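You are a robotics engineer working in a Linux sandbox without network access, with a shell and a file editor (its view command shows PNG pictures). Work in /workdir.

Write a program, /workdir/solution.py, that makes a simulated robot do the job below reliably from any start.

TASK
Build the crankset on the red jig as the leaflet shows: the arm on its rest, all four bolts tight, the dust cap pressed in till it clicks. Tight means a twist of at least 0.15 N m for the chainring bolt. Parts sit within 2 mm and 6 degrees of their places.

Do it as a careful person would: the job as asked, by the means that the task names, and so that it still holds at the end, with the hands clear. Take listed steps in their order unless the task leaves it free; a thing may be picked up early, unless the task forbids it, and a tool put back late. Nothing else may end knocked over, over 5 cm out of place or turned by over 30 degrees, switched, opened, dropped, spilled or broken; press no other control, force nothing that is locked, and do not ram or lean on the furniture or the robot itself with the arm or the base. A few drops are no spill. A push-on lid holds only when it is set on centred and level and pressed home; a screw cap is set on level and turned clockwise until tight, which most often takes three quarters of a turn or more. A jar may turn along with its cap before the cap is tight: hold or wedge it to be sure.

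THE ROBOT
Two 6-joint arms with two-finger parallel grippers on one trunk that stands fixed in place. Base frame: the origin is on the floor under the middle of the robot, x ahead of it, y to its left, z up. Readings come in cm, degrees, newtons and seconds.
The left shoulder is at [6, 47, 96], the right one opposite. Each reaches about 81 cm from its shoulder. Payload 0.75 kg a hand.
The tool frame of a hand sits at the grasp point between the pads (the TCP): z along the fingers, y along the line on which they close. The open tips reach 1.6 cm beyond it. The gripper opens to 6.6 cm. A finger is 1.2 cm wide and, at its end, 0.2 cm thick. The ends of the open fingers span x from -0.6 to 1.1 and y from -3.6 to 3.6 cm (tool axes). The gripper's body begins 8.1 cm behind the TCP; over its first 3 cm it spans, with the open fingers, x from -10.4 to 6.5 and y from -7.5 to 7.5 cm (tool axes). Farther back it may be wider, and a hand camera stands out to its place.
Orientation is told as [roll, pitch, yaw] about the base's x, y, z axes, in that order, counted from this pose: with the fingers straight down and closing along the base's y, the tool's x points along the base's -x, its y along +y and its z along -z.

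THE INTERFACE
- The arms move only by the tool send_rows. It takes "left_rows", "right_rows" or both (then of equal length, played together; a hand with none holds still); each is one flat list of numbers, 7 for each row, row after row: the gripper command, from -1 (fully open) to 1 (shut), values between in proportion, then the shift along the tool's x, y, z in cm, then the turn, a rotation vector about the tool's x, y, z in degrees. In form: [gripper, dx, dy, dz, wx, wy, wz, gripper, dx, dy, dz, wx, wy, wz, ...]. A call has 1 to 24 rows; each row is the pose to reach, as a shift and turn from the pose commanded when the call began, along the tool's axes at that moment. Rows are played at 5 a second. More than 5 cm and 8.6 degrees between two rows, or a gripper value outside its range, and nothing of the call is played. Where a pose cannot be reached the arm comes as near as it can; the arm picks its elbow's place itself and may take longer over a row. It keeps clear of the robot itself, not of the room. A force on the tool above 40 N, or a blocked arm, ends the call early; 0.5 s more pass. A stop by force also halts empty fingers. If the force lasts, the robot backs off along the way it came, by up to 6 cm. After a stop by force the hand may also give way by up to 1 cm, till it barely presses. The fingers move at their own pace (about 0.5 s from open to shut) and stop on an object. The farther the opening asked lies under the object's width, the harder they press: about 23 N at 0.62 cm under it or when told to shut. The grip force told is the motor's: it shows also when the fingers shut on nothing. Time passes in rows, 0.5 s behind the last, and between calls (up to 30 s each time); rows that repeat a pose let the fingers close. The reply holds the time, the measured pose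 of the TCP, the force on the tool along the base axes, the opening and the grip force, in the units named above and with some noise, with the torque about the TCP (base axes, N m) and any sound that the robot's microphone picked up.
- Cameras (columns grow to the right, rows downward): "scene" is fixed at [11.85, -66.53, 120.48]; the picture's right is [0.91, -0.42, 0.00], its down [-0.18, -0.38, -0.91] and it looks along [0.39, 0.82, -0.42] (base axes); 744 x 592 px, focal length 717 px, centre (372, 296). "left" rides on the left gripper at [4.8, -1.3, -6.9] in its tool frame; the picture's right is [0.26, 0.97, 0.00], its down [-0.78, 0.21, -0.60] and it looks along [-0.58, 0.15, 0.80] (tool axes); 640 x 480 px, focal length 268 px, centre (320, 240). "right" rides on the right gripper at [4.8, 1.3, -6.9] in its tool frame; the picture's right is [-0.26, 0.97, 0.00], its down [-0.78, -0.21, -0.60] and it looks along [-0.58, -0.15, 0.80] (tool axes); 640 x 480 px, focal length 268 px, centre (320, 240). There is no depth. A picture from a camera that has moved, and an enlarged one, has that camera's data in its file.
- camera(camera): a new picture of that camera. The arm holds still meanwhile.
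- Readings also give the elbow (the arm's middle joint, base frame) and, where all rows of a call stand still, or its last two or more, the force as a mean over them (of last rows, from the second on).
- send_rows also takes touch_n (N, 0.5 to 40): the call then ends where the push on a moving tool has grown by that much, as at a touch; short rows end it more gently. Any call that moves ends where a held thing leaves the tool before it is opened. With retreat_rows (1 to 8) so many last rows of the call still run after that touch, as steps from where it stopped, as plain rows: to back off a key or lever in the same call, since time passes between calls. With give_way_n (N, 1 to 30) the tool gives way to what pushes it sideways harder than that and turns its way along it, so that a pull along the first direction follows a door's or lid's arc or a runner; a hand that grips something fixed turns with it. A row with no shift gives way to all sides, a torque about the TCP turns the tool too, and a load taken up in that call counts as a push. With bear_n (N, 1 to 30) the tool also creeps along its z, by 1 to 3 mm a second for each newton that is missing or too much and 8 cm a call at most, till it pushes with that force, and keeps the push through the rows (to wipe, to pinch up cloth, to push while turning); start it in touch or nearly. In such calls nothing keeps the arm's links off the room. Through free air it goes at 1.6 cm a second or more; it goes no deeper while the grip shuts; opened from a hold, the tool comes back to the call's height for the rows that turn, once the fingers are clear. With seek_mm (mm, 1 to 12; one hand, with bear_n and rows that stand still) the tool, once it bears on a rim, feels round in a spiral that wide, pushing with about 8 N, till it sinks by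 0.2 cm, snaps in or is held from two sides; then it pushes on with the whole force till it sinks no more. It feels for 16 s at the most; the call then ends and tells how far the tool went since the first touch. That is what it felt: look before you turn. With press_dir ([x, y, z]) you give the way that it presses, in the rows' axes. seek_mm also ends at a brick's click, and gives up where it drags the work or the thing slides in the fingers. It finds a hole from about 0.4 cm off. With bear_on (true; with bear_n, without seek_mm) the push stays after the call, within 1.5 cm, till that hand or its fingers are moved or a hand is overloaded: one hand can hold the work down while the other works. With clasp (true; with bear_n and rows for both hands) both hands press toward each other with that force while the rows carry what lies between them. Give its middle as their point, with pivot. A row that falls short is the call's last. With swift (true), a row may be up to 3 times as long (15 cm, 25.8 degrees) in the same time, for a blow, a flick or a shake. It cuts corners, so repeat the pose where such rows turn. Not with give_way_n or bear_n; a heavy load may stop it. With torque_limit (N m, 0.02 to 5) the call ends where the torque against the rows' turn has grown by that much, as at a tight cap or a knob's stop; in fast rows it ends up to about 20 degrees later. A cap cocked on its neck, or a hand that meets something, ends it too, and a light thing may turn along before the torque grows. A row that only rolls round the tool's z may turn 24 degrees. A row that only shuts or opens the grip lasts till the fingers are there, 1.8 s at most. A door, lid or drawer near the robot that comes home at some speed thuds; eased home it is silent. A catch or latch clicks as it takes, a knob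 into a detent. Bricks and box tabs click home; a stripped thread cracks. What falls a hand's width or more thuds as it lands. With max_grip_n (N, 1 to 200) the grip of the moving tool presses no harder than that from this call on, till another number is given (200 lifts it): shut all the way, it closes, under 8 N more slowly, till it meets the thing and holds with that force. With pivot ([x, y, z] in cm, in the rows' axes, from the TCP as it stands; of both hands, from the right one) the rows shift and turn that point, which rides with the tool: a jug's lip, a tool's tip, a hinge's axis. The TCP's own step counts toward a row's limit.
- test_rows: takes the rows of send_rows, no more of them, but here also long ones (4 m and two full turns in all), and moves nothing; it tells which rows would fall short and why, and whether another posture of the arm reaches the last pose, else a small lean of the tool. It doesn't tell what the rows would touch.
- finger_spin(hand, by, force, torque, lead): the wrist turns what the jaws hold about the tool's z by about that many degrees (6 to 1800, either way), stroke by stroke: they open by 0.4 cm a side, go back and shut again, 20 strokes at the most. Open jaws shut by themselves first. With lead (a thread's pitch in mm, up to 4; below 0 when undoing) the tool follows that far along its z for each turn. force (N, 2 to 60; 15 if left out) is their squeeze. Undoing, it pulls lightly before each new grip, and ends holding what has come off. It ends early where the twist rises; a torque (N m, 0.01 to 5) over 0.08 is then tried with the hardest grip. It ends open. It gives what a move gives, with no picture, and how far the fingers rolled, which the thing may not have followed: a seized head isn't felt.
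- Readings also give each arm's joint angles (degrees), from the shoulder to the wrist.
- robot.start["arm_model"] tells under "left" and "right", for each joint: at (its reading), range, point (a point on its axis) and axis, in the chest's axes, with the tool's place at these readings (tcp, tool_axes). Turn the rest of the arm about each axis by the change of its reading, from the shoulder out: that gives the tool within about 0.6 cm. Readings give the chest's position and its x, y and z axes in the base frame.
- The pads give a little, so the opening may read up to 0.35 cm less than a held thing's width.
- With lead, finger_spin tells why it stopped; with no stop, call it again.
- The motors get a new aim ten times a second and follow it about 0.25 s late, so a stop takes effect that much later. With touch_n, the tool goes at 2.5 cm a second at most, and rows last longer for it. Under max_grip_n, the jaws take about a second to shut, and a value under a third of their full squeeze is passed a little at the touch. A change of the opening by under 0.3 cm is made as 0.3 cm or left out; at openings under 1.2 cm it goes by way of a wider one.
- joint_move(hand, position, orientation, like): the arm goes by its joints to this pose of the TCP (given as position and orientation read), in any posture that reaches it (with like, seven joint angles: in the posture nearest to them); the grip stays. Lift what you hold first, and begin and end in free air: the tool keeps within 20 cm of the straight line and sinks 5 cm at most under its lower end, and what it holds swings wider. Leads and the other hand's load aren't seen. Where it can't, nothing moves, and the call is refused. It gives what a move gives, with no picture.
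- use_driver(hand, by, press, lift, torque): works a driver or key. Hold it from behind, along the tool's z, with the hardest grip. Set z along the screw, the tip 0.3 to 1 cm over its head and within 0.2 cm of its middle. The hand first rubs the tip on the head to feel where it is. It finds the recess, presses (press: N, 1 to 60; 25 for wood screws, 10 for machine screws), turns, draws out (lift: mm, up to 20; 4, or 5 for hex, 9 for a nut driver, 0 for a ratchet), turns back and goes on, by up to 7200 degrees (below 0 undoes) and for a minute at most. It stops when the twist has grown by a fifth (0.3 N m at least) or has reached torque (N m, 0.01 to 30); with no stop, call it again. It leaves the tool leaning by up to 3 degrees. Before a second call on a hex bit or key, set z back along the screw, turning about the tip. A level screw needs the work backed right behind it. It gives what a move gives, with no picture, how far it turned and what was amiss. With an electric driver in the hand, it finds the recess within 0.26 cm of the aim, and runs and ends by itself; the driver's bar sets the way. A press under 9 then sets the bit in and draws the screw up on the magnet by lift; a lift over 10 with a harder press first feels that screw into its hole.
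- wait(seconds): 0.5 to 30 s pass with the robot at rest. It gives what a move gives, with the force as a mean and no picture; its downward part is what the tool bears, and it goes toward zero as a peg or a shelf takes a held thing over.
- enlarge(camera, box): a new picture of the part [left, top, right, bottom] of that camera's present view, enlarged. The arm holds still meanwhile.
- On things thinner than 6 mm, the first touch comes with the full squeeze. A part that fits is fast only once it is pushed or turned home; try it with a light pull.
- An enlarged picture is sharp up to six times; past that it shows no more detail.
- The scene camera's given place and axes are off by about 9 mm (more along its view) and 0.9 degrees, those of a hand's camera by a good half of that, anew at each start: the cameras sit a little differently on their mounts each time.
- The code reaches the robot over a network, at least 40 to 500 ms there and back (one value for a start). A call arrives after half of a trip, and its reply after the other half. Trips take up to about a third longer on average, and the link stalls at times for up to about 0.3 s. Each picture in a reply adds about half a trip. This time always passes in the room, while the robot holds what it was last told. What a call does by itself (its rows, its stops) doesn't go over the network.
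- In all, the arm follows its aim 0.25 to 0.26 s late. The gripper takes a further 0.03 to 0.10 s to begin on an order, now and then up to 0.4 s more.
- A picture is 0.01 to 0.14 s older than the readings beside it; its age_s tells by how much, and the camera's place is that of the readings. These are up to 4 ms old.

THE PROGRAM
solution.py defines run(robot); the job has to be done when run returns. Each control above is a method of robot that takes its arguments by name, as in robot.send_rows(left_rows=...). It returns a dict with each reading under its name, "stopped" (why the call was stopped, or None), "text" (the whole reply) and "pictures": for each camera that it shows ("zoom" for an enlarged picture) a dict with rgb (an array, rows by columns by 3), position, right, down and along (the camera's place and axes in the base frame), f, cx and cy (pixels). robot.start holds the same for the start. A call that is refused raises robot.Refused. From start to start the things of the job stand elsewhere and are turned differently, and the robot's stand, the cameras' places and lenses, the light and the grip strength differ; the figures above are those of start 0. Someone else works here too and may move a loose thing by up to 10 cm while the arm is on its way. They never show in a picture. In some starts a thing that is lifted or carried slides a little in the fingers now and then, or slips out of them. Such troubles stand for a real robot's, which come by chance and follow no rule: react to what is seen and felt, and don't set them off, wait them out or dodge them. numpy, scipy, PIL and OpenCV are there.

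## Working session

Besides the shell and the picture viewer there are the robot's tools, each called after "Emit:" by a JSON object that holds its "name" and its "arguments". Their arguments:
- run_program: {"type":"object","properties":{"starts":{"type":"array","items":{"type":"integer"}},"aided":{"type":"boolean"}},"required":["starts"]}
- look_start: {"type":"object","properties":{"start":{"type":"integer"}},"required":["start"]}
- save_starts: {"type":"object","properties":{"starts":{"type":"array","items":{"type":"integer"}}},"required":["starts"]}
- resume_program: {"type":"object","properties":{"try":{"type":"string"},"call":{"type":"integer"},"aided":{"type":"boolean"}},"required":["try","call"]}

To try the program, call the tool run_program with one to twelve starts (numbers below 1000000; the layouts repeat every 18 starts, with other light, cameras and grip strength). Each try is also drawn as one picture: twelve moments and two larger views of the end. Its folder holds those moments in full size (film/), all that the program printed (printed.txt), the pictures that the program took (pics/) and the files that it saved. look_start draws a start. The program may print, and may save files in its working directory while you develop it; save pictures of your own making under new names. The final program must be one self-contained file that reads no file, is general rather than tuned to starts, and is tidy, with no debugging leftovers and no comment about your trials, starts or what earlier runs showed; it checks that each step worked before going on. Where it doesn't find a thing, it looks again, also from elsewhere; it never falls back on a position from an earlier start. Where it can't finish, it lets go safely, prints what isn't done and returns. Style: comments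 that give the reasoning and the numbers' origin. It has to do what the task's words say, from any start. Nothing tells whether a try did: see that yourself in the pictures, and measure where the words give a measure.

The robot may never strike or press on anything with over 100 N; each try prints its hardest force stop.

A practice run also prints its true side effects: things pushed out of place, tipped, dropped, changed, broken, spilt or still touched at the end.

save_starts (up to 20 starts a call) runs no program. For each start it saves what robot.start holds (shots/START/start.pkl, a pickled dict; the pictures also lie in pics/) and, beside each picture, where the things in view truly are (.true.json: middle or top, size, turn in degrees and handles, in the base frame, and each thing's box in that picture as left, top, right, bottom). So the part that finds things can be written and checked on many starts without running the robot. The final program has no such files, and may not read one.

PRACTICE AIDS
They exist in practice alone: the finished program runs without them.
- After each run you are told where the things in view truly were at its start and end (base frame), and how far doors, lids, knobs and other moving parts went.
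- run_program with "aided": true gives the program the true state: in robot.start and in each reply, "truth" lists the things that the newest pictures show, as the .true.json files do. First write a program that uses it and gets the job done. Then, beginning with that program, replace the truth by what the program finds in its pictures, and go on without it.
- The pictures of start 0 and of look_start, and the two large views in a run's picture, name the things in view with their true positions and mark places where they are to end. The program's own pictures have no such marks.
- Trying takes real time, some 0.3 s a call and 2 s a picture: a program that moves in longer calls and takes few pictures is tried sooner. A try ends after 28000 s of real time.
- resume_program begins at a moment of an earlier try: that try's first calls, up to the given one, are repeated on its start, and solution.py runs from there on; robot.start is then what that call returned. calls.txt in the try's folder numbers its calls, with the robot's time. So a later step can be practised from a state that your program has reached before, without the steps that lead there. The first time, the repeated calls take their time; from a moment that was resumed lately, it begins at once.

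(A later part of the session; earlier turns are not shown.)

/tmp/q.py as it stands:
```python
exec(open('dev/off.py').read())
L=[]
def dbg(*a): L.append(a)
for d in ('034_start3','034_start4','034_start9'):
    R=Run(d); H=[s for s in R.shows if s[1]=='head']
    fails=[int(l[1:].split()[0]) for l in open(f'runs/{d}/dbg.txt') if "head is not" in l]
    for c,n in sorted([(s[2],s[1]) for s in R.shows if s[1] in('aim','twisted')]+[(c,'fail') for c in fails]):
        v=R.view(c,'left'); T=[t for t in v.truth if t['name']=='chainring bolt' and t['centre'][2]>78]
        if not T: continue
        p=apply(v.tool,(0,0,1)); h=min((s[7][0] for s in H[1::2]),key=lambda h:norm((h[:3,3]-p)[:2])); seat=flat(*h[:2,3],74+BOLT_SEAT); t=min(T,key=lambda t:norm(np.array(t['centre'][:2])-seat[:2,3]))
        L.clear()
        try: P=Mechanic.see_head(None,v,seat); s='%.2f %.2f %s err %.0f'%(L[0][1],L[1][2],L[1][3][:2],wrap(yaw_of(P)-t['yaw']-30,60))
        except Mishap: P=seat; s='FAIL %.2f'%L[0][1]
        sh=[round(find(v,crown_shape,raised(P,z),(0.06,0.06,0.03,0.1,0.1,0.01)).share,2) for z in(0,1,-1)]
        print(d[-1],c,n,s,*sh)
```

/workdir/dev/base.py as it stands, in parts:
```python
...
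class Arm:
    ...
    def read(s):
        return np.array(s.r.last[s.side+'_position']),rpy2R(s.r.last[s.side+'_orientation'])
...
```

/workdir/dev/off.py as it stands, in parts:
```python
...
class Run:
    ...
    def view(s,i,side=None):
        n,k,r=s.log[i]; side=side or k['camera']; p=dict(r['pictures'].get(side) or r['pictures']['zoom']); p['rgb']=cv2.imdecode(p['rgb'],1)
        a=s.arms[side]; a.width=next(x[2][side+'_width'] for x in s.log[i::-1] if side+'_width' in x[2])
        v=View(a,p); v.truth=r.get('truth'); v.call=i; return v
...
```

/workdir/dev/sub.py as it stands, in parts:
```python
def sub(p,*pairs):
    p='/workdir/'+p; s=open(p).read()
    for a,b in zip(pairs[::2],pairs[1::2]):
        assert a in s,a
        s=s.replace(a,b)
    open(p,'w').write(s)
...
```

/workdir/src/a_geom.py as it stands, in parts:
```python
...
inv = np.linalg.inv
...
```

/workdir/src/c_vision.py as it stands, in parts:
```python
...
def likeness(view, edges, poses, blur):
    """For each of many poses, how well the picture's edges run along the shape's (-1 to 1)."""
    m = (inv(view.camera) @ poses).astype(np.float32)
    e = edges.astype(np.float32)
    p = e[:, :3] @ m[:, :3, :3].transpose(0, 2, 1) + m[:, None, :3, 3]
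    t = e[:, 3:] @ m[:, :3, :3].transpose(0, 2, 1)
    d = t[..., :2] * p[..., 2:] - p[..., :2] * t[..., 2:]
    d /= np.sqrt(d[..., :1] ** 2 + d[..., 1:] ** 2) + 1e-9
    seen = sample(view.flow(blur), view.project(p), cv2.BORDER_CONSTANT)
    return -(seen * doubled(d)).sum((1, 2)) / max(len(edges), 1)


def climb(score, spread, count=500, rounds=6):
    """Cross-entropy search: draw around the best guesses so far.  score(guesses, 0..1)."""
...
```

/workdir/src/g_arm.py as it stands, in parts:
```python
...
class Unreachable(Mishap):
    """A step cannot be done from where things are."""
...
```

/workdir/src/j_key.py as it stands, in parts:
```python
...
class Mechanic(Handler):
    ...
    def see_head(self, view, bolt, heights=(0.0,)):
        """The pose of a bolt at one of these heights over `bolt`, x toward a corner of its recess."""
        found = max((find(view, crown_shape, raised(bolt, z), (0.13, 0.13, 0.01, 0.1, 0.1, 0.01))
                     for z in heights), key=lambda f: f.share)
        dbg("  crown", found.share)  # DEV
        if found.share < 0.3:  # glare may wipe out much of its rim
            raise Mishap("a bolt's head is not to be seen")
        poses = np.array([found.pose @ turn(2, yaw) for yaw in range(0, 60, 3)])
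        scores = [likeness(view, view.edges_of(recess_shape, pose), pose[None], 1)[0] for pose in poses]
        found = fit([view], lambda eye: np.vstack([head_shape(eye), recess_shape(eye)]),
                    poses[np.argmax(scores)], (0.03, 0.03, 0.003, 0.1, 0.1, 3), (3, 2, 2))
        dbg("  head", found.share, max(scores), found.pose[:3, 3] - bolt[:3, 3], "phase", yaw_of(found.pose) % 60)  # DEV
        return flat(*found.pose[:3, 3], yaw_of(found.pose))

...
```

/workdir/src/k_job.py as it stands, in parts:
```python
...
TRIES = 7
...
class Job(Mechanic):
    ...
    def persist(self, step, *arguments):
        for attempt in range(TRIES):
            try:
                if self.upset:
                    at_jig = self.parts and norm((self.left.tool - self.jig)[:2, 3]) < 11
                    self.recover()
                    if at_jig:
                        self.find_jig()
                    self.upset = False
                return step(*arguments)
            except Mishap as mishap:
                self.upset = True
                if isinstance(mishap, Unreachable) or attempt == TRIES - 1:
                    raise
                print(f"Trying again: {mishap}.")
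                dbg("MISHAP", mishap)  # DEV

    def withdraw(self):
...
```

```bash
cd /workdir; cat src/e_calib.py src/h_survey.py; nproc; uptime
```

```text
# ---------------------------------------------------------------------------------------------
# Calibration.  The hand lies some degrees from where it is read, and its camera sits loosely.
# The fingers' outlines give the camera's seat; a few views of a fixed slab give the joints' zeros.
# ---------------------------------------------------------------------------------------------

OFFSET_SPREAD = np.array([0.15, 0.15, 0.15, 3.0, 3.0, 3.0])
MOUNT_SPREAD = np.array([0.45, 0.45, 0.45, 0.35, 0.35, 0.35])
TABLE_GREEN = np.array([0.93, 1.0, 0.915])  # of the square-rooted picture, in white light


def tints(view):
    """Red against green and green against blue, free of brightness."""
    r, g, b = cv2.split(view.image * view.arm.gains)
    total = r + g + b + 0.15
    return (r - g) / total, (g - b) / total


def balance_colours(view):
    """Take the camera's colour cast out: the greenest sixth of a view from above is the table."""
    pixels = view.image[(finger_cover(view) == 0) & (view.image.max(2) > 0.35)][::7]
    green = pixels[:, 1] ** 2 / (pixels[:, 0] ** 1.6 * pixels[:, 2] ** 0.4 + 1e-3)
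    table = np.median(pixels[green > np.percentile(green, 84)], 0)
    view.arm.gains = (TABLE_GREEN * table[1] / table).astype(np.float32)


def redness(view):
    warm, yellow = tints(view)
    return np.clip(np.minimum(warm - 0.055, 0.45 * warm - yellow) * 40, -1, 1)


def woodness(view):
    warm, yellow = tints(view)
    return np.clip(np.minimum.reduce([warm - 0.005, yellow - 0.04, yellow - 0.6 * warm]) * 60, -1, 1)


def is_green(view):
    warm, yellow = tints(view)
    return ((warm < -0.008) & (yellow > 0.005)).astype(np.uint8)


def is_orange(view):
    warm, yellow = tints(view)
    return (warm > 0.075) & (yellow > 0.065)


def finger_cover(view):
    """1 where a finger (with a margin) hides the room."""
    cover = np.zeros(view.rgb.shape[:2], np.uint8)
    for s in (1, -1):
        corners = [(x, s * (view.width / 2 + out), z) for z, xs, outs in
                   ((1.7, (-0.25, 0.9), (-0.08, 0.35)), (-4.5, (-2.5, 2.3), (0.45, 3.4)))
                   for x in xs for out in outs]
        u = view.project(apply(inv(view.arm.mount), corners)).clip(-20000, 20000)
        cv2.fillConvexPoly(cover, cv2.convexHull(u.astype(np.int32)), 1)
    return cover


def seat_camera(view):
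    """Set the camera's place on the hand from the black fingers' outlines; give their edge points."""
    light = view.image.max(2)
    dark = np.clip((np.percentile(light, 15) * 1.55 - light) * 15, -1, 1).astype(np.float32)
    maps = [cv2.GaussianBlur(dark, (0, 0), blur) for blur in (10, 5, 2)]
    edges, nominal = finger_edges(view.width), inv(nominal_mount(view.arm.side))
    _, n = view.trace(nominal, edges)

    def score(steps, stage):
        m, k = nominal @ from_steps(steps), int(3 * stage)
        u = view.project(edges[:, :3] @ m[:, :3, :3].transpose(0, 2, 1) + m[:, None, :3, 3])
        gap = n * (10, 6, 3)[k]
        return (sample(maps[k], u - gap) - sample(maps[k], u + gap)).mean(1)

    steps = climb(score, (0.45, 0.45, 0.45, 0.2, 0.2, 0.2), 600, 7)
    for reach in (6, 4, 2, 2):
        u, n = view.trace(nominal @ from_steps(steps), edges)
        found, ok = view.nearest_edges(u, n, reach, light)

        def misses(s):
            u = view.project(apply(nominal @ from_steps(s), edges[ok, :3]))
            return np.r_[((u - found[ok]) * n[ok]).sum(1) / max(0.4, reach / 5), s / MOUNT_SPREAD]

        steps = least_squares(misses, steps, loss="cauchy").x
    view.arm.mount = inv(nominal @ from_steps(steps))
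    return view, edges[ok, :3], found[ok], n[ok]


def slab_guess(view, colour, corners, top):
    """Rough pose of a slab from the largest patch of its colour; its long side runs along y."""
    patch = ((colour(view) > 0) & (finger_cover(view) == 0)).astype(np.uint8)
    patch = cv2.morphologyEx(patch, cv2.MORPH_OPEN, np.ones((7, 7), np.uint8))
    count, labels, stats, _ = cv2.connectedComponentsWithStats(patch)
    best = None
    for i in np.flatnonzero(stats[1:, cv2.CC_STAT_AREA] > 500) + 1:
        points = view.on_level(np.argwhere(labels == i)[::5, ::-1], TABLE + top)
        points = points[norm(points - view.camera[:3, 3], axis=1) < 60]
        if len(points) > 100 and (best is None or len(points) > len(best)):
            best = points
    if best is None:
        return None
    middle = np.percentile(best, (2, 98), 0).mean(0)
    return flat(middle[0], middle[1], TABLE, -90) @ shift(-corners[:, 0].mean())


def find_slab(view, colour, shape, corners, top, guess, spread, sway):
    """Match a slab's colour along its rim, then fit its edges.  The camera may sway by `sway`."""
    inside = (colour(view) * (1 - finger_cover(view))).astype(np.float32)
    maps = [cv2.GaussianBlur(inside, (0, 0), blur) for blur in (7, 3, 1.5)]
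    rim = prism(corners, top, top, corners.mean(0), 14, 0.03)
    outward = np.cross(rim[:, 3:], UP)
    wrist = shift(*wrist_of(view.tool))
    spreads = np.array([spread, spread, 0.1 + 0.1 * sway, 1.5 * spread, sway, sway, sway])

    def poses(s):
        zero = np.zeros((len(s), 3))
        return (wrist @ from_steps(np.c_[zero, s[:, 4:]]) @ inv(wrist) @ guess
                @ from_steps(np.c_[s[:, :3], zero[:, :2], s[:, 3]]))

    def score(s, stage):
        k, m = int(3 * stage), inv(view.camera) @ poses(s)
        gap = outward * (1.2, 0.7, 0.4)[k]
        points = np.vstack([rim[:, :3] - gap, rim[:, :3] + gap, rim[:, :3] + gap - top * UP])
        u = view.project(points @ m[:, :3, :3].transpose(0, 2, 1) + m[:, None, :3, 3])
        v = sample(maps[k], u, cv2.BORDER_CONSTANT).reshape(len(s), 3, -1)
        return (v[:, 0] - np.minimum(v[:, 1], v[:, 2])).mean(1) - 0.004 * ((s / spreads) ** 2).sum(1)

    pose = poses(climb(score, spreads, 700, 9)[None])[0]
    loose = np.array([0.3, 0.3, 0.3, 0.8, 0.8, 0.8]) * min(1, 0.3 + sway)
    return find(view, shape, pose, loose, 4 * loose, 700)


def calibrate(arm, fingers, fits, pose):
    """Joint zeros, camera seat and the slab's level pose that explain all the edge points."""
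    nominal = nominal_mount(arm.side)
    start = np.r_[arm.offsets, to_steps(inv(nominal) @ arm.mount), pose[:3, 3], yaw_of(pose)]

    def misses(x, sigma):
        mount, slab = nominal @ from_steps(x[6:12]), flat(*x[12:])
        arm.set_offsets(x[:6])
        view, points, found, n = fingers
        out = [((view.project(apply(inv(mount), points)) - found) * n).sum(1) / 0.5]
        for view, points, found, n in (f.sights[0] for f in fits):
            m = inv(view.tool @ mount) @ slab
            out.append(((view.project(apply(m, points)) - found) * n).sum(1) / sigma)
        # The robust loss must not discount the priors, so each is given in many small shares.
        priors = np.r_[x[:6] / OFFSET_SPREAD, x[6:12] / MOUNT_SPREAD, (x[14] - TABLE) / 0.3]
        return np.concatenate(out + [np.tile(priors / 3, 40)])

    for sigma in (20, 3, 0.7):
        start = least_squares(misses, start, loss="cauchy", args=(sigma,), max_nfev=25).x
    arm.mount = nominal @ from_steps(start[6:12])
    left = misses(start, 1.0)[len(fingers[1]):]
    parts = np.split(left, np.cumsum([len(f.sights[0][1]) for f in fits]))[:-1]
    return flat(*start[12:]), [float(np.median(np.abs(p))) for p in parts]


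# ---------------------------------------------------------------------------------------------
# Finding the jig, the boards and the parts.
# ---------------------------------------------------------------------------------------------

# Views for calibration, in the slab's frame: (point, distance, swing, lean).  They turn each
# wrist joint well both ways.
JIG_SIGHTS = (((5, 0, 1), 16, 0, 8), ((1, 0, 4), 7, 45, 0), ((1, 0, 4), 7, -45, 0),
              ((0, 0, 4), 6, 0, 25))
BOARD_SIGHTS = (((0, 0, 2), 22, -25, 10), ((-9, -3, 2), 12, 20, 0), ((6, -5, 2), 14, -45, 0),
                ((-4, -4, 2), 13, -20, 28))
TABLE_GRID = np.stack(np.meshgrid(np.arange(15.0, 85), np.arange(-65.0, 75), TABLE), -1)[:, :, 0]
LEVEL_HAND = reach_to(np.array([48.0, -50.0, TABLE + 30]), -4, 85)  # room to turn the wrist up
GOOD_SHARE = 0.5  # a part in plain view shows 0.7 to 0.95 of its edges, anything else under 0.4


def specks(view, blocks):
    """Pixels of small things on the table or the boards, the most striking first.

    On a top view of the picture, a small thing has edges in all directions, unlike a board's rim
    or a shadow; the weaker direction is its score.  What the blocks hide is left out.
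    """
    hidden = finger_cover(view)
    for points in map(corners_of, blocks):
        if apply(inv(view.camera), points)[:, 2].min() > 1:
            outline = cv2.convexHull(view.pixels(points).clip(-9999, 9999).astype(np.int32))
            cv2.fillConvexPoly(hidden, outline, 1)
    eye, line = view.camera[:3, 3], np.arange(-36, 36, 0.15)
    grid = np.stack(np.meshgrid(line + eye[0], line + eye[1], TABLE + 1), -1)[:, :, 0]
    u = view.pixels(grid)
    clear = 1 - cv2.dilate(hidden, np.ones((5, 5), np.uint8)).astype(np.float32)
    seen = ((sample(clear, u, cv2.BORDER_CONSTANT) > 0.99) & ((grid - eye) @ view.camera[:3, 2] > 3)
            & (norm(grid - eye, axis=-1) < 1.8 * (eye[2] - TABLE))).astype(np.float32)
    top = sample(view.image, u)
    top /= cv2.GaussianBlur(top.mean(2) + 0.05, (0, 0), 10)[..., None]
    gx, gy = (cv2.Sobel(top, -1, *k, scale=1 / 8) * cv2.erode(seen, None)[..., None]
              for k in ((1, 0), (0, 1)))
    xx, xy, yy = (cv2.GaussianBlur(a.sum(2), (0, 0), 3.5) for a in (gx * gx, gx * gy, gy * gy))
    score = np.sqrt(np.maximum((xx + yy) / 2 - np.hypot((xx - yy) / 2, xy), 0))
    score += 0.2 * cv2.GaussianBlur(sample(is_orange(view).astype(np.float32), u) * seen, (0, 0), 6)
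    peaks = (score == cv2.dilate(score, np.ones((15, 15), np.uint8))) & (seen > 0) & (score > 0.04)
    return u[peaks][np.argsort(-score[peaks])]


def on_a_top(view, point):
    """Whether table, wood or jig show round a point.  Joints in the floor can pass for a part."""
    tops = (is_green(view) > 0) | (woodness(view) > 0) | (redness(view) > 0)
    around = view.pixels(point + polar(1.7, np.arange(0, 360, 10)))
    return sample(tops.astype(np.float32), around).mean() > 0.55


def match(view, kind, guess, radius):
    """The best fit of a part that lies about level within `radius` of a guess, turned any way."""
    if kind.small:
        yaws, spread = np.arange(0, kind.period, 20), [0.08, 0.08, 0.07, 0.1, 0.1 + kind.tilts[-1] / 3, 8]
    else:
        yaws, spread = np.arange(0, kind.period, 4), [0.2, 0.2, 0.2, 0.5, 1.5, 2]
    spread[5] *= 0.001 if kind.round else 1
    level, keep = flat(*guess[:3, 3], yaw_of(guess)), 5 if kind.period == 360 else 3
    fits = [find(view, kind.shape, pose @ turn(1, tilt), spread) for tilt in kind.tilts
            for pose in scan(view, about(kind.shape, turn(1, -tilt)), level, radius, yaws, keep)]
    if kind is not kind.upright:
        for found in fits:
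            found.share = shaded_share(view, kind.shape, found.pose)
    return max(fits, key=lambda found: found.share)


class Part:
    def __init__(self, kind, pose):
        self.kind, self.pose, self.lost, self.fitted = kind, pose, False, False


class Finder:
    """The two arms, and what is known of the room."""

    def __init__(self, robot):
        self.robot = robot
        self.left, self.right = self.arms = Arm(robot, "left"), Arm(robot, "right")
        self.slabs, self.fixtures, self.furniture, self.parts = TABLE_BLOCK, np.zeros((0, 8)), {}, []
        self.bare = np.zeros(TABLE_GRID.shape[:2], np.uint8)
        self.overlooked = []  # parts that a plan takes to be out of the way

    def furnish(self, name, pose, blocks):
        """Enter the jig or a board, or move it."""
        self.furniture[name] = placed(pose, blocks)
        self.slabs = np.vstack([TABLE_BLOCK] + [group[:1] for group in self.furniture.values()])
        self.fixtures = np.vstack([group[1:] for group in self.furniture.values()])

    def things(self, without=None):
        """The blocks of all that stands on the slabs, but for parts in hand and one more."""
        skip = (without, self.left.load, self.right.load, *self.overlooked)
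        return np.vstack([self.fixtures] + [placed(p.pose, p.kind.blocks) for p in self.parts
                                            if p not in skip and not p.lost])

    def room(self, without=None):
        return np.vstack([self.slabs, ROBOT_BLOCKS, self.things(without)])

    def ground(self, point):
        return max(slab[7] for slab in self.slabs if within(slab, point)[0] or slab[7] == TABLE)

    def park(self, arm):
        """Fold an arm away before its own shoulder, out of the other's reach."""
        home = reach_to(np.array([29.0, 1.06 * arm.shoulder[1], TABLE + 22]), 0, 0)
        if arm.bend < 0:
            arm.go(raised(arm.tool, 5), LEVEL_HAND)
            arm.bend = 1
            arm.anchor(home)
        if norm(arm.tool[:3, 3] - home[:3, 3]) > 3:
            arm.travel(self.room(), home)

    def use(self, arm):
        self.park(self.right if arm is self.left else self.left)

    def look_from(self, arm, point, distance, swing=0.0):
        """The camera sees a wide band across the point that the fingers aim at, 14 cm deep."""
        self.use(arm)
        arm.opening = 6.6
        arm.travel(self.room(), arm.viewpoint(self.room(), point, distance, swing))
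        return arm.look()

    def learn_arm(self, arm, colour, shape, corners, top, blocks, sights):
        """Calibrate an arm on a slab; gives the slab's pose."""
        view = arm.view_from(self.robot.start["pictures"][arm.side])
        arm.lens = view.f, view.centre
        fingers = seat_camera(view)
        balance_colours(view)
        for station in (None, (38, 0.3), (38, 0.7), (38, 0.0), (48, 0.4)):
            arm.set_offsets(np.zeros(6))
            if station:
                view = self.look_from(arm, (station[0], station[1] * arm.shoulder[1], TABLE), 28)
            pose, fits = slab_guess(view, colour, corners, top), []
            if pose is None:
                continue
            for sight, loose in zip((None,) + sights, [(4, 2.5), (1.5, 1)] + [(0.5, 0.4)] * 3):
                if sight:
                    room = np.vstack([self.room(), placed(pose, blocks)])
                    arm.travel(room, arm.viewpoint(room, apply(pose, sight[0]), *sight[1:]))
                    view = arm.look()
                fits.append(find_slab(view, colour, shape, corners, top, pose, *loose))
                if fits[-1].share < 0.15:
                    break
                pose, misses = calibrate(arm, fingers, fits, pose)
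            else:
                dbg(arm.side, arm.offsets, pose[:3, 3], round(yaw_of(pose), 1), np.array(misses), np.array([f.share for f in fits]))  # DEV
                if np.median(misses) < 1.0:  # pixels
                    arm.set_level(TABLE - pose[2, 3])
                    return flat(*pose[:2, 3], TABLE, yaw_of(pose))
        raise Mishap(f"the {arm.side} hand's camera finds no board to go by")

    def sight(self, arm, part, radius):
        """Fit a part that is within `radius` of where it is thought to be."""
        kind, guess = part.kind, part.pose
        if kind.small:
            view = arm.zoom(ball(apply(guess, kind.middle), kind.size + radius))
            found = match(view, kind, guess, radius)
        else:
            view = arm.look()
            found = find(view, kind.shape, guess, (radius / 2, radius / 2, 0.15, 0.5, 1.5, 3 * radius),
                         count=900)
        show("sight", view, (kind.shape, found.pose))  # DEV
        dbg("  sight", kind.name, found.share, to_steps(inv(guess) @ found.pose))  # DEV
        return found

    def map_table(self, view):
        green = sample(is_green(view) & (1 - finger_cover(view)), view.pixels(TABLE_GRID),
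                       cv2.BORDER_CONSTANT)
        self.bare |= green & (norm(TABLE_GRID - view.camera[:3, 3], axis=-1) < 50)

    def small_parts(self, view, kinds, zone):
        """Enlarge the specks in a zone, any at its middle first; yields new parts of these kinds."""
        pixels = specks(view, self.things())
        pixels = pixels[within(zone, view.on_level(pixels, TABLE + 1))][:7]
        for pixel in sorted(pixels, key=lambda p: norm(view.on_level(p, TABLE + 1)[:2] - zone[:2]) > 3):
            # The speck may lie on any slab that its ray meets.
            places = [(*view.on_level(pixel, z + 0.6)[:2], z) for z in np.unique(self.slabs[:, 7])]
            places = [p for p in places if abs(self.ground(p) - p[2]) < 0.01] or places
            if clearance(self.things(), np.array([(0, 0, 0.6, 0)]), shift(*places[0])) < 0.3:
                continue
            zoom = view.arm.zoom(np.vstack([ball(p + 0.6 * UP, 2.3) for p in places]))
            found, form = max(((match(zoom, form, shift(*p), 1.0), form) for p in places
                               for kind in kinds for form in kind.forms), key=lambda x: x[0].share)
            show("speck", zoom, (form.shape, found.pose))  # DEV
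            dbg("  speck", form.name, form is form.upright, found.share, found.seen, found.pose[:3, 3])  # DEV
            if found.share > GOOD_SHARE and found.seen > 40 and on_a_top(zoom, found.pose[:3, 3]):
                x, y, z = found.pose[:3, 3]
                level = min(places, key=lambda p: abs(p[2] - z))[2]
                yield Part(form, flat(x, y, level, yaw_of(found.pose)))

    def large_part(self, view, kind, guess, radius):
        """A ring or the crank near a guess: on its stand, or else on a board or the table."""
        for z in (guess[2, 3], TABLE + BOARD_TOP, TABLE):
            found = match(view, kind, raised(guess, z - guess[2, 3]), radius)
            show("large", view, (kind.shape, found.pose))  # DEV
            dbg("  large", kind.name, found.share, found.seen, found.pose[:3, 3], yaw_of(found.pose))  # DEV
            if found.share > GOOD_SHARE and found.seen > 100:
                return Part(kind, found.pose)
        return None

    def search(self, part, radius=13.0):
        """Look for a part from ever other sides, about where it last was."""
        kind, last = part.kind.upright, apply(part.pose, part.kind.middle) * (1, 1, 0) + TABLE * UP
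        arms = sorted(self.arms, key=lambda arm: norm(last - arm.base))
        for back, swing in ((2, 0), (-7, 0), (11, 0), (2, 45), (2, -45)):
            for arm in [arm for arm in arms if norm(last - arm.base) < 80]:
                try:
                    view = self.look_from(arm, last - polar(back, arm.bearing(last) + swing), 18, swing)
                except Unreachable:
                    continue
                if kind.small:
                    found = next(self.small_parts(view, [kind], pillar(*last[:2], radius, 0, 0)), None)
                else:
                    found = self.large_part(view, kind, part.pose, radius)
                if found:
                    part.kind, part.pose, part.lost = found.kind, found.pose, False
                    return
        raise Unreachable(f"the {kind.name} is nowhere to be seen")


2
 21:35:00 up 16:14,  0 users,  load average: 0.23, 0.11, 0.10
```

```bash
cd /workdir; cat dev/off.py dev/e23.py dev/plan18.py dev/sub.py; ls runs/034_start9 | head -40; ls runs/034_start9/ck*
```

```text
"""offline harness: loads the modules of src/ and logged pictures"""
import pickle,glob,sys,time,os
for _f in sorted(glob.glob('/workdir/src/[a-y]_*.py')): exec(compile(open(_f).read(),_f,'exec'))
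np.set_printoptions(precision=2,suppress=True,linewidth=170)
sys.path.insert(0,'/workdir/dev')
from sheet import sheet
OArm=Model
def loadrun(d):
    arms={s:OArm(s) for s in('left','right')}; V=[]
    for i,(n,k,r) in enumerate(pickle.load(open(d+'/log.pkl','rb'))):
        if 'left_position' in r:
            for s in arms: arms[s].width=r[s+'_width']
        for c,p in r['pictures'].items():
            c2=k.get('camera',c)
            if c2=='scene': continue
            v=View(arms[c2],p); v.zoom=c=='zoom'; v.truth=r.get('truth'); v.call=i; V.append(v)
    return arms,V
def canvas(v,k=1,gamma=1.):
    im=np.ascontiguousarray(v.rgb[...,::-1])
    if gamma!=1: im=(255*(im/255.)**gamma).astype('u1')
    return cv2.resize(im,None,fx=k,fy=k,interpolation=cv2.INTER_CUBIC) if k!=1 else im.copy()
def dots(im,u,k=1,col=(0,255,255),r=12):
    for a in u:
        if np.abs(a).max()<3000: cv2.circle(im,(int(((a[0]+.5)*k-.5)*16),int(((a[1]+.5)*k-.5)*16)),r,col,-1,cv2.LINE_AA,4)
    return im
def draw(v,shape,pose,k=1,im=None,col=(0,255,255),gamma=1.,txt=None):
    if im is None: im=canvas(v,k,gamma)
    e=v.edges_of(shape,pose); dots(im,v.pixels(apply(pose,e[:,:3])),k,col,16)
    if txt: cv2.putText(im,txt,(5,25),0,.8,(255,255,0),2)
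    return im
def top(v,pose,x0,x1,y0,y1,z,s,grid=1):
    X,Y=np.meshgrid(np.arange(x0,x1,1/s),np.arange(y1,y0,-1/s))
    im=sample(canvas(v,1,.7),v.pixels(apply(pose,np.stack([X,Y,0*X+z],-1))),cv2.BORDER_CONSTANT)
    if grid:
        for x in np.arange(np.ceil(x0),x1,grid):
            for y in np.arange(np.ceil(y0),y1,grid): cv2.circle(im,(int(round((x-x0)*s)),int(round((y1-y)*s))),2 if x==0 or y==0 else 1,(255,255,0),-1)
    return im
def fitdims(items,make,dims,keys,rounds=(5,4,3,2,2,2,2),verbose=True):
    """items: [views, pose, spread]; joint GN over poses and dims (make(dims)->shape with fixed point count apart from hiding)"""
    for reach in rounds:
        H=np.eye(len(keys))/.3**2; G=np.zeros(len(keys)); K=[]
        for it in items:
            views,pose,spread=it[:3]
            if len(it)<4: it.append(pose)
            rows=[]
            for v in views:
                eye=apply(inv(pose),v.camera[:3,3]); E=make(dims,eye,False); vis=make(dims,eye,True)
                ok=np.isin(E.view([('',float)]*6)[:,0],vis.view([('',float)]*6)[:,0])&v.shows(apply(pose,E[:,:3]))
                m=inv(v.camera)@pose; u,n=v.trace(m,E); q,o=v.nearest_edges(u,n,reach); ok&=o
                f=lambda m,E:((v.project(apply(m,E[ok,:3]))-q[ok])*n[ok]).sum(1)
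                r=f(m,E); w=1/np.sqrt(max(.5,reach/4)**2+r**2)*min(1,(60/max(1,len(r)))**.5)
                Jp=[(f(m@from_steps(np.eye(6)[i]*1e-3),E)-r)/1e-3 for i in range(6)]; Js=[]
                for k in keys:
                    E2=make({**dims,k:dims[k]+1e-4},eye,False); Js.append((f(m,E2)-r)/1e-4 if len(E2)==len(E) else 0*r)
                rows.append(np.c_[np.array(Jp).T,np.array(Js).T,r]*w[:,None])
            rows.append(np.c_[np.diag(1/np.array(spread)),np.zeros((6,len(keys))),to_steps(inv(it[3])@pose)/spread])
            B=np.vstack(rows); k=np.linalg.lstsq(B[:,:6],B[:,6:],rcond=None)[0]; Z=B[:,6:]-B[:,:6]@k
            H+=Z[:,:-1].T@Z[:,:-1]; G+=Z[:,:-1].T@Z[:,-1]; K.append(k)
        d=-np.linalg.solve(H,G)
        for k,x in zip(keys,d): dims[k]+=x
        for it,k in zip(items,K): it[1]=it[1]@from_steps(-k@np.r_[d,1])
    if verbose: print({k:'%.3f(%.3f)'%(dims[k],s) for k,s in zip(keys,np.sqrt(np.diag(inv(H))))})
    return dims
def survey(k):
    arms,V=loadrun(f'/workdir/runs/004_start{k}'); C=pickle.load(open('/workdir/dev/cal4.pkl','rb')); P={}
    for s,a in arms.items(): o,a.mount,a.gains,P[s]=C[k,s]; a.set_offsets(o)
    return arms,V,P['left'],P['right']
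def truth(v,name): return [t for t in v.truth if t['name']==name]
COL=dict(k=(0,0,0),r=(0,0,255),g=(0,160,0),b=(255,0,0),m=(255,0,255),c=(200,200,0),y=(0,180,220))
def plot(series,xl,yl,w=260,h=240,step=None,title='',line=False):
    im=np.full((h,w,3),255,'u1'); f=lambda x,y:(int((x-xl[0])/(xl[1]-xl[0])*w),int((yl[1]-y)/(yl[1]-yl[0])*h))
    step=step or (yl[1]-yl[0])/8
    for y in np.arange(np.ceil(yl[0]/step)*step,yl[1],step):
        cv2.line(im,f(xl[0],y),f(xl[1],y),(120,)*3 if abs(y)<1e-9 else (220,)*3); cv2.putText(im,'%g'%round(y,3),f(xl[0],y),0,.33,(0,0,0))
    cv2.line(im,f(0,yl[0]),f(0,yl[1]),(120,)*3); cv2.rectangle(im,(0,0),(w-1,h-1),(0,0,0)); cv2.putText(im,title,(40,12),0,.4,(0,0,0))
    for X,Y,c in series:
        P=[f(x,np.clip(y,*yl)) for x,y in zip(X,Y)]
        for p in P: cv2.circle(im,p,2,COL[c],-1)
        if line: cv2.polylines(im,[np.array(P)],False,COL[c])
    return im
def loadlog(d):
    f=open(d+'/log.pk','rb'); out=[]
    while True:
        try: out.append(pickle.load(f))
        except Exception: return out
class Run:
    """pictures of a run by call number, with the arms' calibration as noted by show()"""
    def __init__(s,d):
        d=d if d.startswith('/') else '/workdir/runs/'+d
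        s.log=loadlog(d); s.notes=pickle.load(open(d+'/notes.pkl','rb')); s.shows=[n for n in s.notes if n[0]=='show']; s.arms={k:Model(k) for k in('left','right')}
        for n in s.shows: a=s.arms[n[3]]; a.set_offsets(n[4]); a.mount,a.gains=n[5],n[6]; a.base=n[8] if len(n)>8 else a.base
        s.pics=[i for i,(n,k,r) in enumerate(s.log) if r['pictures']]
    def view(s,i,side=None):
        n,k,r=s.log[i]; side=side or k['camera']; p=dict(r['pictures'].get(side) or r['pictures']['zoom']); p['rgb']=cv2.imdecode(p['rgb'],1)
        a=s.arms[side]; a.width=next(x[2][side+'_width'] for x in s.log[i::-1] if side+'_width' in x[2])
        v=View(a,p); v.truth=r.get('truth'); v.call=i; return v
def dbg(*a): pass
def show(*a): pass
import json
def layout(k):
    T=json.load(open(f'/workdir/shots/{k}/pics/000_scene.true.json'))['things']
    b=np.array([t['centre'] for t in T if t['name']=='chainring bolt']); s=np.array([t['centre'] for t in T if t['name']=='chainring spacer']); c=[t for t in T if t['name']=='crank'][0]
    d=s[np.argmin(s[:,1])]-s[np.argmax(s[:,1])]; yaw=np.degrees(np.arctan2(d[1],d[0]))
    B=flat(*b.mean(0)[:2],74,yaw)@shift(12.1,5.7); return T,B
JIGS={0:(58.2,27),1:(52.8,21.5),2:(57.7,27.8),3:(53.6,22.5),4:(53,12),5:(47.1,27.6),6:(49.6,6),7:(47.3,15.5),8:(63,11.4),9:(49.6,11.7),10:(53.3,6.5),11:(48.6,16.8),12:(48.2,5),13:(49.4,17.2),14:(58.8,20.8),15:(59.2,21.8),16:(49.1,13.2),17:(57.5,21.3)}
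def overview(k):
    R=Run(f'020_start{k}'); T,_=layout(k); O=[n for n in R.shows if n[1]=='over']
    return R,T,O[0][7][0],O[-1][7][0]
S20=(20,21,22,24,26,27,28,29,30,33,34,35)
def ORDER(job,steps,first):
    for i in range(first,15): yield i
    a,b=PAIRS[int(abs(job.left.reading[0,3])*1e4+job.jig[0,3]*1e3)%len(PAIRS)]
    print('pair',a,b)
    for i in (15+2*a,16+2*a,15+2*b,16+2*b,23,24,25+a,25+b,29,30,31,32): yield i
PAIRS=((0,2),(0,3),(1,2),(0,1))
LIMIT=75
"""dry run of the planner on all layouts"""
exec(open('/workdir/dev/off.py').read())
class Fake:
    Refused=Exception; notes=[]
POSTS={k:p for ks,p in (((0,2),(58,26.4)),((1,3),(53,21.4)),((4,),(53,11.4)),((5,),(48,26.4)),((6,12),(48,6.4)),((7,11,13),(48,16.4)),((8,),(63,11.4)),((9,16),(48,11.4)),((10,),(53,6.4)),((14,15,17),(58,21.4))) for k in ks}
def world(k):
    T,B=layout(k); r=Fake(); r.start=pickle.load(open(f'/workdir/shots/{k}/start.pkl','rb')); H=Job(r)
    JY={}
    H.board=B; H.jig=H.jig_home=J=flat(*POSTS[k],74,-90)
    H.furnish('jig',J,JIG_BLOCKS); H.furnish('board',B,BOARD_BLOCKS); H.hole_angles=sorted(HOLE_ANGLES,key=lambda a:-norm(apply(J,polar(5.2,a))-H.left.base))
    H.parts=[Part(kind,B@place) for kind,places in((SPACER,SPACER_PEGS),(BOLT,BOLT_CUPS),(CRANK,[CRANK_STAND])) for place in places]
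    seen=[]
    for kk in (k,k+18):
        for f in glob.glob(f'/workdir/shots/{kk}/pics/*.true.json'):
            for t in json.load(open(f))['things']:
                if any(t['name']==s['name'] and norm(np.array(t['centre'])-s['centre'])<1 for s in seen): continue
                seen.append(t)
    for t in seen:
        x,y,z=t['centre']; lv=74+1.7*(z>75.6)
        if t['name']=='sleeve nut': H.parts.append(Part(NUT.forms[t['tilt']>45],flat(x,y,lv,{2:73,6:4,12:100}[k] if t['tilt']>45 else t['yaw'])))
        if t['name']=='dust cap': H.parts.append(Part(CAP,flat(x,y,lv)))
        if 'chainring'==t['name'][6:]: H.parts.append(Part(SMALL_RING if t['name'][0]=='s' else LARGE_RING,flat(x,y,76.9,t['yaw'])))
    s,l=H.of_kind(SMALL_RING)[0],H.of_kind(LARGE_RING)[0]; d=s.pose[:3,3]-l.pose[:3,3]
    H.furnish('rings',flat(*(s.pose+l.pose)[:2,3]/2,74,np.degrees(np.arctan2(d[1],d[0]))),RING_BOARD_BLOCKS)
    g=apply(inv(B),TABLE_GRID.reshape(-1,3)); ok=(TABLE_GRID.reshape(-1,3)[:,0]>J[0,3]-20.5)&(g[:,1]<15)&(g[:,0]<28)&(g[:,0]>-50)
    for b in H.slabs[1:]: ok&=~within(b,TABLE_GRID)
    H.bare=ok.reshape(H.bare.shape).astype('u1'); H.parts.sort(key=lambda p:norm(p.pose[:3,3]-H.left.base))
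    return H
def dry(k):
    H=world(k); out=[]
    def best(arm,part,goal):
        t=transfers(part.kind,*(H.grasp_costs(arm,part,p) for p in(part.pose,goal))); i=np.unravel_index(np.argmin(t),t.shape); return '%s%.0f/%d'%(arm.side[0],t[i],LEANS[i[2]])
    def move(arm,part,goal): out.append(best(arm,part,goal)+'>'+part.kind.name[0].upper()*(part.kind in(CAP,CRANK))); part.pose=goal
    H.move=move
    def fit_part(part,goal,*a,**k):
        for _ in range(3):
            if part.kind is not part.kind.upright: out.append('U'); H.stand_up(part)
        H.bring_in_reach(part,goal); out.append(best(H.left,part,goal)+' '); part.pose=H.plan(H.left,part,goal)[1]
    H.fit_part=fit_part
    def tighten(i):
        p=H.of_kind(BOLT)[i]; s=H.hole(i,BOLT_SEAT); c,l,a,b=H.best_stroke(H.room(p),s); out.append('[%d/%d c%.1f] '%(a-b,l,c)); p.pose=s
    L=H.left
    def travel(b,t,**k): L.q=L.joints_for(t)
    def drag(w): L.q=L.joints_for(shift(*w)@L.tool); out.append('drag(%.1f,%.1f) '%tuple(w[:2]))
    L.travel=travel; L.go=lambda *t,**k:travel(0,t[-1]); L.settle=L.grip=H.use=H.find_jig=lambda *a:0; H.holds=lambda *a:True; L.drag=drag
    for n,_,f,*a in H.steps()[2:-1]:
        if 'finding' in n or 'key' in n: continue
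        if n[-1] not in '234' and 'running' not in n: out.append('\n     '*(n[:4] in('bolt',))+n[:2].upper()+':')
        try: (tighten if 'running' in n else f)(*a)
        except (Unreachable,IndexError) as e: out.append('XXX ')
        except Mishap:
            out.append('(retry)')
            try: f(*a)
            except Mishap: out.append('XXX ')
    print('%2d'%k,''.join(out),flush=True)
if __name__=='__main__':
    for k in map(int,sys.argv[1:]): t=time.time(); dry(k); print('      %.0fs'%(time.time()-t))
def sub(p,*pairs):
    p='/workdir/'+p; s=open(p).read()
    for a,b in zip(pairs[::2],pairs[1::2]):
        assert a in s,a
        s=s.replace(a,b)
    open(p,'w').write(s)
def between(p,a,b,new):
    p='/workdir/'+p; s=open(p).read(); i=s.index(a); j=s.index(b,i) if b else len(s); open(p,'w').write(s[:i]+new+s[j:])
calls.txt
ck00_0.pkl
ck01_21.pkl
ck02_41.pkl
ck03_46.pkl
ck04_46.pkl
ck05_75.pkl
ck06_103.pkl
ck07_128.pkl
ck08_156.pkl
ck09_171.pkl
ck10_196.pkl
ck11_224.pkl
ck12_250.pkl
ck13_277.pkl
ck14_292.pkl
ck17_322.pkl
ck18_348.pkl
ck19_378.pkl
ck20_405.pkl
ck23_443.pkl
ck24_449.pkl
ck26_459.pkl
ck27_505.pkl
ck29_532.pkl
ck30_543.pkl
ck31_552.pkl
ck32_565.pkl
dbg.txt
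film
film.png
log.pk
notes.pkl
pics
printed.txt
solution.py
v0021_cross.jpg
v0023_over.jpg
v0024_speck.jpg
v0025_speck.jpg
runs/034_start9/ck00_0.pkl
runs/034_start9/ck01_21.pkl
runs/034_start9/ck02_41.pkl
runs/034_start9/ck03_46.pkl
runs/034_start9/ck04_46.pkl
runs/034_start9/ck05_75.pkl
runs/034_start9/ck06_103.pkl
runs/034_start9/ck07_128.pkl
runs/034_start9/ck08_156.pkl
runs/034_start9/ck09_171.pkl
runs/034_start9/ck10_196.pkl
runs/034_start9/ck11_224.pkl
runs/034_start9/ck12_250.pkl
runs/034_start9/ck13_277.pkl
runs/034_start9/ck14_292.pkl
runs/034_start9/ck17_322.pkl
runs/034_start9/ck18_348.pkl
runs/034_start9/ck19_378.pkl
runs/034_start9/ck20_405.pkl
runs/034_start9/ck23_443.pkl
runs/034_start9/ck24_449.pkl
runs/034_start9/ck26_459.pkl
runs/034_start9/ck27_505.pkl
runs/034_start9/ck29_532.pkl
runs/034_start9/ck30_543.pkl
runs/034_start9/ck31_552.pkl
runs/034_start9/ck32_565.pkl
```

```bash
cd /workdir; python3 - <<'E'
exec(open('dev/sub.py').read())
sub('src/c_vision.py','''    m = (inv(view.camera) @ poses).astype(np.float32)
''','''    if not len(edges):
        return np.zeros(len(poses))
    m = (inv(view.camera) @ poses).astype(np.float32)
''','/ max(len(edges), 1)\n\n\ndef climb','/ len(edges)\n\n\ndef climb')
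sub('src/j_key.py','''        if found.share < 0.3:  # glare may wipe out much of its rim
''','''        if found.share < 0.3 or found.seen < 30:  # glare may wipe out much of its rim
''','dbg("  crown", found.share)','dbg("  crown", found.share, found.seen)')
sub('src/k_job.py','''            except Mishap as mishap:
                self.upset = True
                if isinstance(mishap, Unreachable) or attempt == TRIES - 1:
                    raise
                print(f"Trying again: {mishap}.")
                dbg("MISHAP", mishap)  # DEV
''','''            except (Mishap, self.robot.Refused, ValueError, cv2.error) as mishap:
                self.upset = True  # the last two come of a picture in which nothing can be fitted
                dbg("MISHAP", mishap, "" if isinstance(mishap, Mishap) else traceback.format_exc()[-900:])  # DEV
                if isinstance(mishap, Unreachable) or attempt == TRIES - 1:
                    raise Unreachable(mishap) from mishap
                print(f"Trying again: {mishap}.")
''')
E
sed -i "s/L\[1\]\[2\],L\[1\]\[3\]\[:2\]/L[1][2],L[1][3][:2]/" /tmp/q.py; timeout 300 python3 /tmp/q.py 2>&1 | tail -70
```

```text
3 498 aim 0.49 0.25 [ 0.03 -0.  ] err -19 0.47 0.19 0.23
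3 500 aim 0.41 0.12 [0.11 0.  ] err -17 0.45 0.18 0.13
3 502 aim 0.49 0.24 [0.04 0.01] err 1 0.49 0.08 0.28
3 515 aim 0.44 0.30 [ 0.03 -0.01] err 1 0.51 0.17 0.18
3 527 fail 0.43 0.30 [ 0.17 -0.19] err 20 0.44 0.22 0.21
3 533 fail FAIL 0.10 0.14 0.34 0.18
3 539 aim FAIL 0.18 0.29 0.25 0.0
3 541 aim FAIL 0.75 0.3 0.31 0.0
3 559 twisted 0.86 0.53 [ 0.06 -0.03] err -0 0.86 0.22 0.28
3 564 fail FAIL 1.00 1.0 0.53 0.0
3 570 fail 0.78 0.38 [ 0.04 -0.  ] err -0 0.83 0.25 0.24
3 576 aim 0.60 0.33 [0.04 0.01] err 2 0.62 0.24 0.25
3 578 aim 0.52 0.58 [ 0.05 -0.01] err -0 0.68 0.13 0.29
3 593 aim 0.69 0.51 [0.03 0.  ] err -0 0.83 0.16 0.33
3 613 twisted 0.49 0.41 [0.05 0.  ] err 1 0.44 0.18 0.28
3 618 aim 0.53 0.55 [0.07 0.03] err 0 0.65 0.16 0.22
3 620 aim 0.76 0.47 [0.02 0.  ] err -0 0.87 0.22 0.23
3 633 aim 0.53 0.55 [ 0.02 -0.  ] err -0 0.66 0.15 0.21
3 651 twisted 0.46 0.31 [0.05 0.  ] err 11 0.46 0.21 0.37
3 659 aim 0.53 0.34 [ 0.06 -0.01] err 1 0.54 0.21 0.24
3 661 aim 0.54 0.67 [0.05 0.02] err 0 0.57 0.25 0.23
3 679 twisted FAIL 0.26 0.26 0.1 0.24
3 687 aim 0.59 0.56 [0.05 0.02] err 0 0.6 0.19 0.3
3 689 aim 0.82 0.42 [0.07 0.  ] err 0 0.85 0.15 0.21
3 704 aim 0.88 0.40 [0.05 0.01] err 0 0.89 0.21 0.22
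3 718 aim 0.57 0.39 [ 0.04 -0.02] err 1 0.57 0.11 0.39
3 730 twisted 0.52 0.21 [ 0.1  -0.02] err 8 0.52 0.19 0.11
3 738 fail 0.44 0.58 [0.01 0.05] err 1 0.49 0.09 0.45
3 744 fail 0.41 0.67 [-0.02  0.04] err 1 0.5 0.18 0.57
3 750 fail 0.31 0.28 [-0.01  0.02] err 1 0.36 0.11 0.29
3 756 aim 0.55 0.59 [-0.01  0.05] err 0 0.63 0.24 0.26
3 758 aim 0.47 0.38 [0.02 0.03] err 0 0.53 0.25 0.13
3 778 twisted 0.32 0.40 [-0.02  0.04] err -0 0.34 0.09 0.24
3 783 fail 0.32 0.28 [-0.02  0.03] err 16 0.38 0.19 0.2
3 789 fail 0.39 0.60 [0.02 0.02] err 2 0.38 0.1 0.55
4 543 aim 0.52 0.45 [0.02 0.05] err 0 0.6 0.22 0.23
4 545 aim 0.49 0.30 [-0.04  0.08] err 15 0.47 0.19 0.32
4 559 aim 0.51 0.26 [0.02 0.07] err 0 0.59 0.22 0.2
4 573 twisted 0.60 0.26 [0.05 0.04] err 17 0.56 0.18 0.15
4 581 fail 0.44 0.28 [0.36 0.08] err -29 0.43 0.26 0.25
4 587 fail 0.34 0.20 [0.21 0.06] err -27 0.4 0.25 0.19
4 593 fail FAIL 0.19 0.1 0.44 0.04
4 599 fail FAIL 0.22 0.12 0.4 0.16
4 605 fail FAIL 0.19 0.14 0.22 0.15
9 462 aim 0.47 0.51 [ 0.09 -0.05] err 0 0.49 0.15 0.22
9 464 aim 0.62 0.50 [ 0.1  -0.05] err 1 0.63 0.16 0.23
9 479 twisted 0.40 0.32 [ 0.08 -0.01] err 15 0.38 0.19 0.29
9 486 aim 0.53 0.64 [ 0.08 -0.06] err -0 0.54 0.22 0.23
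9 488 aim 0.59 0.68 [ 0.11 -0.05] err -1 0.63 0.19 0.19
9 500 twisted 0.54 0.31 [ 0.16 -0.1 ] err 10 0.71 0.15 0.24
9 508 fail 0.37 0.50 [ 0.05 -0.04] err 1 0.35 0.15 0.26
9 514 fail 0.44 0.63 [ 0.06 -0.06] err 1 0.46 0.12 0.21
9 520 fail FAIL 0.26 0.38 0.19 0.25
9 526 fail 0.44 0.60 [ 0.07 -0.04] err 1 0.43 0.15 0.19
9 532 fail 0.44 0.64 [ 0.06 -0.01] err 1 0.49 0.13 0.21
```

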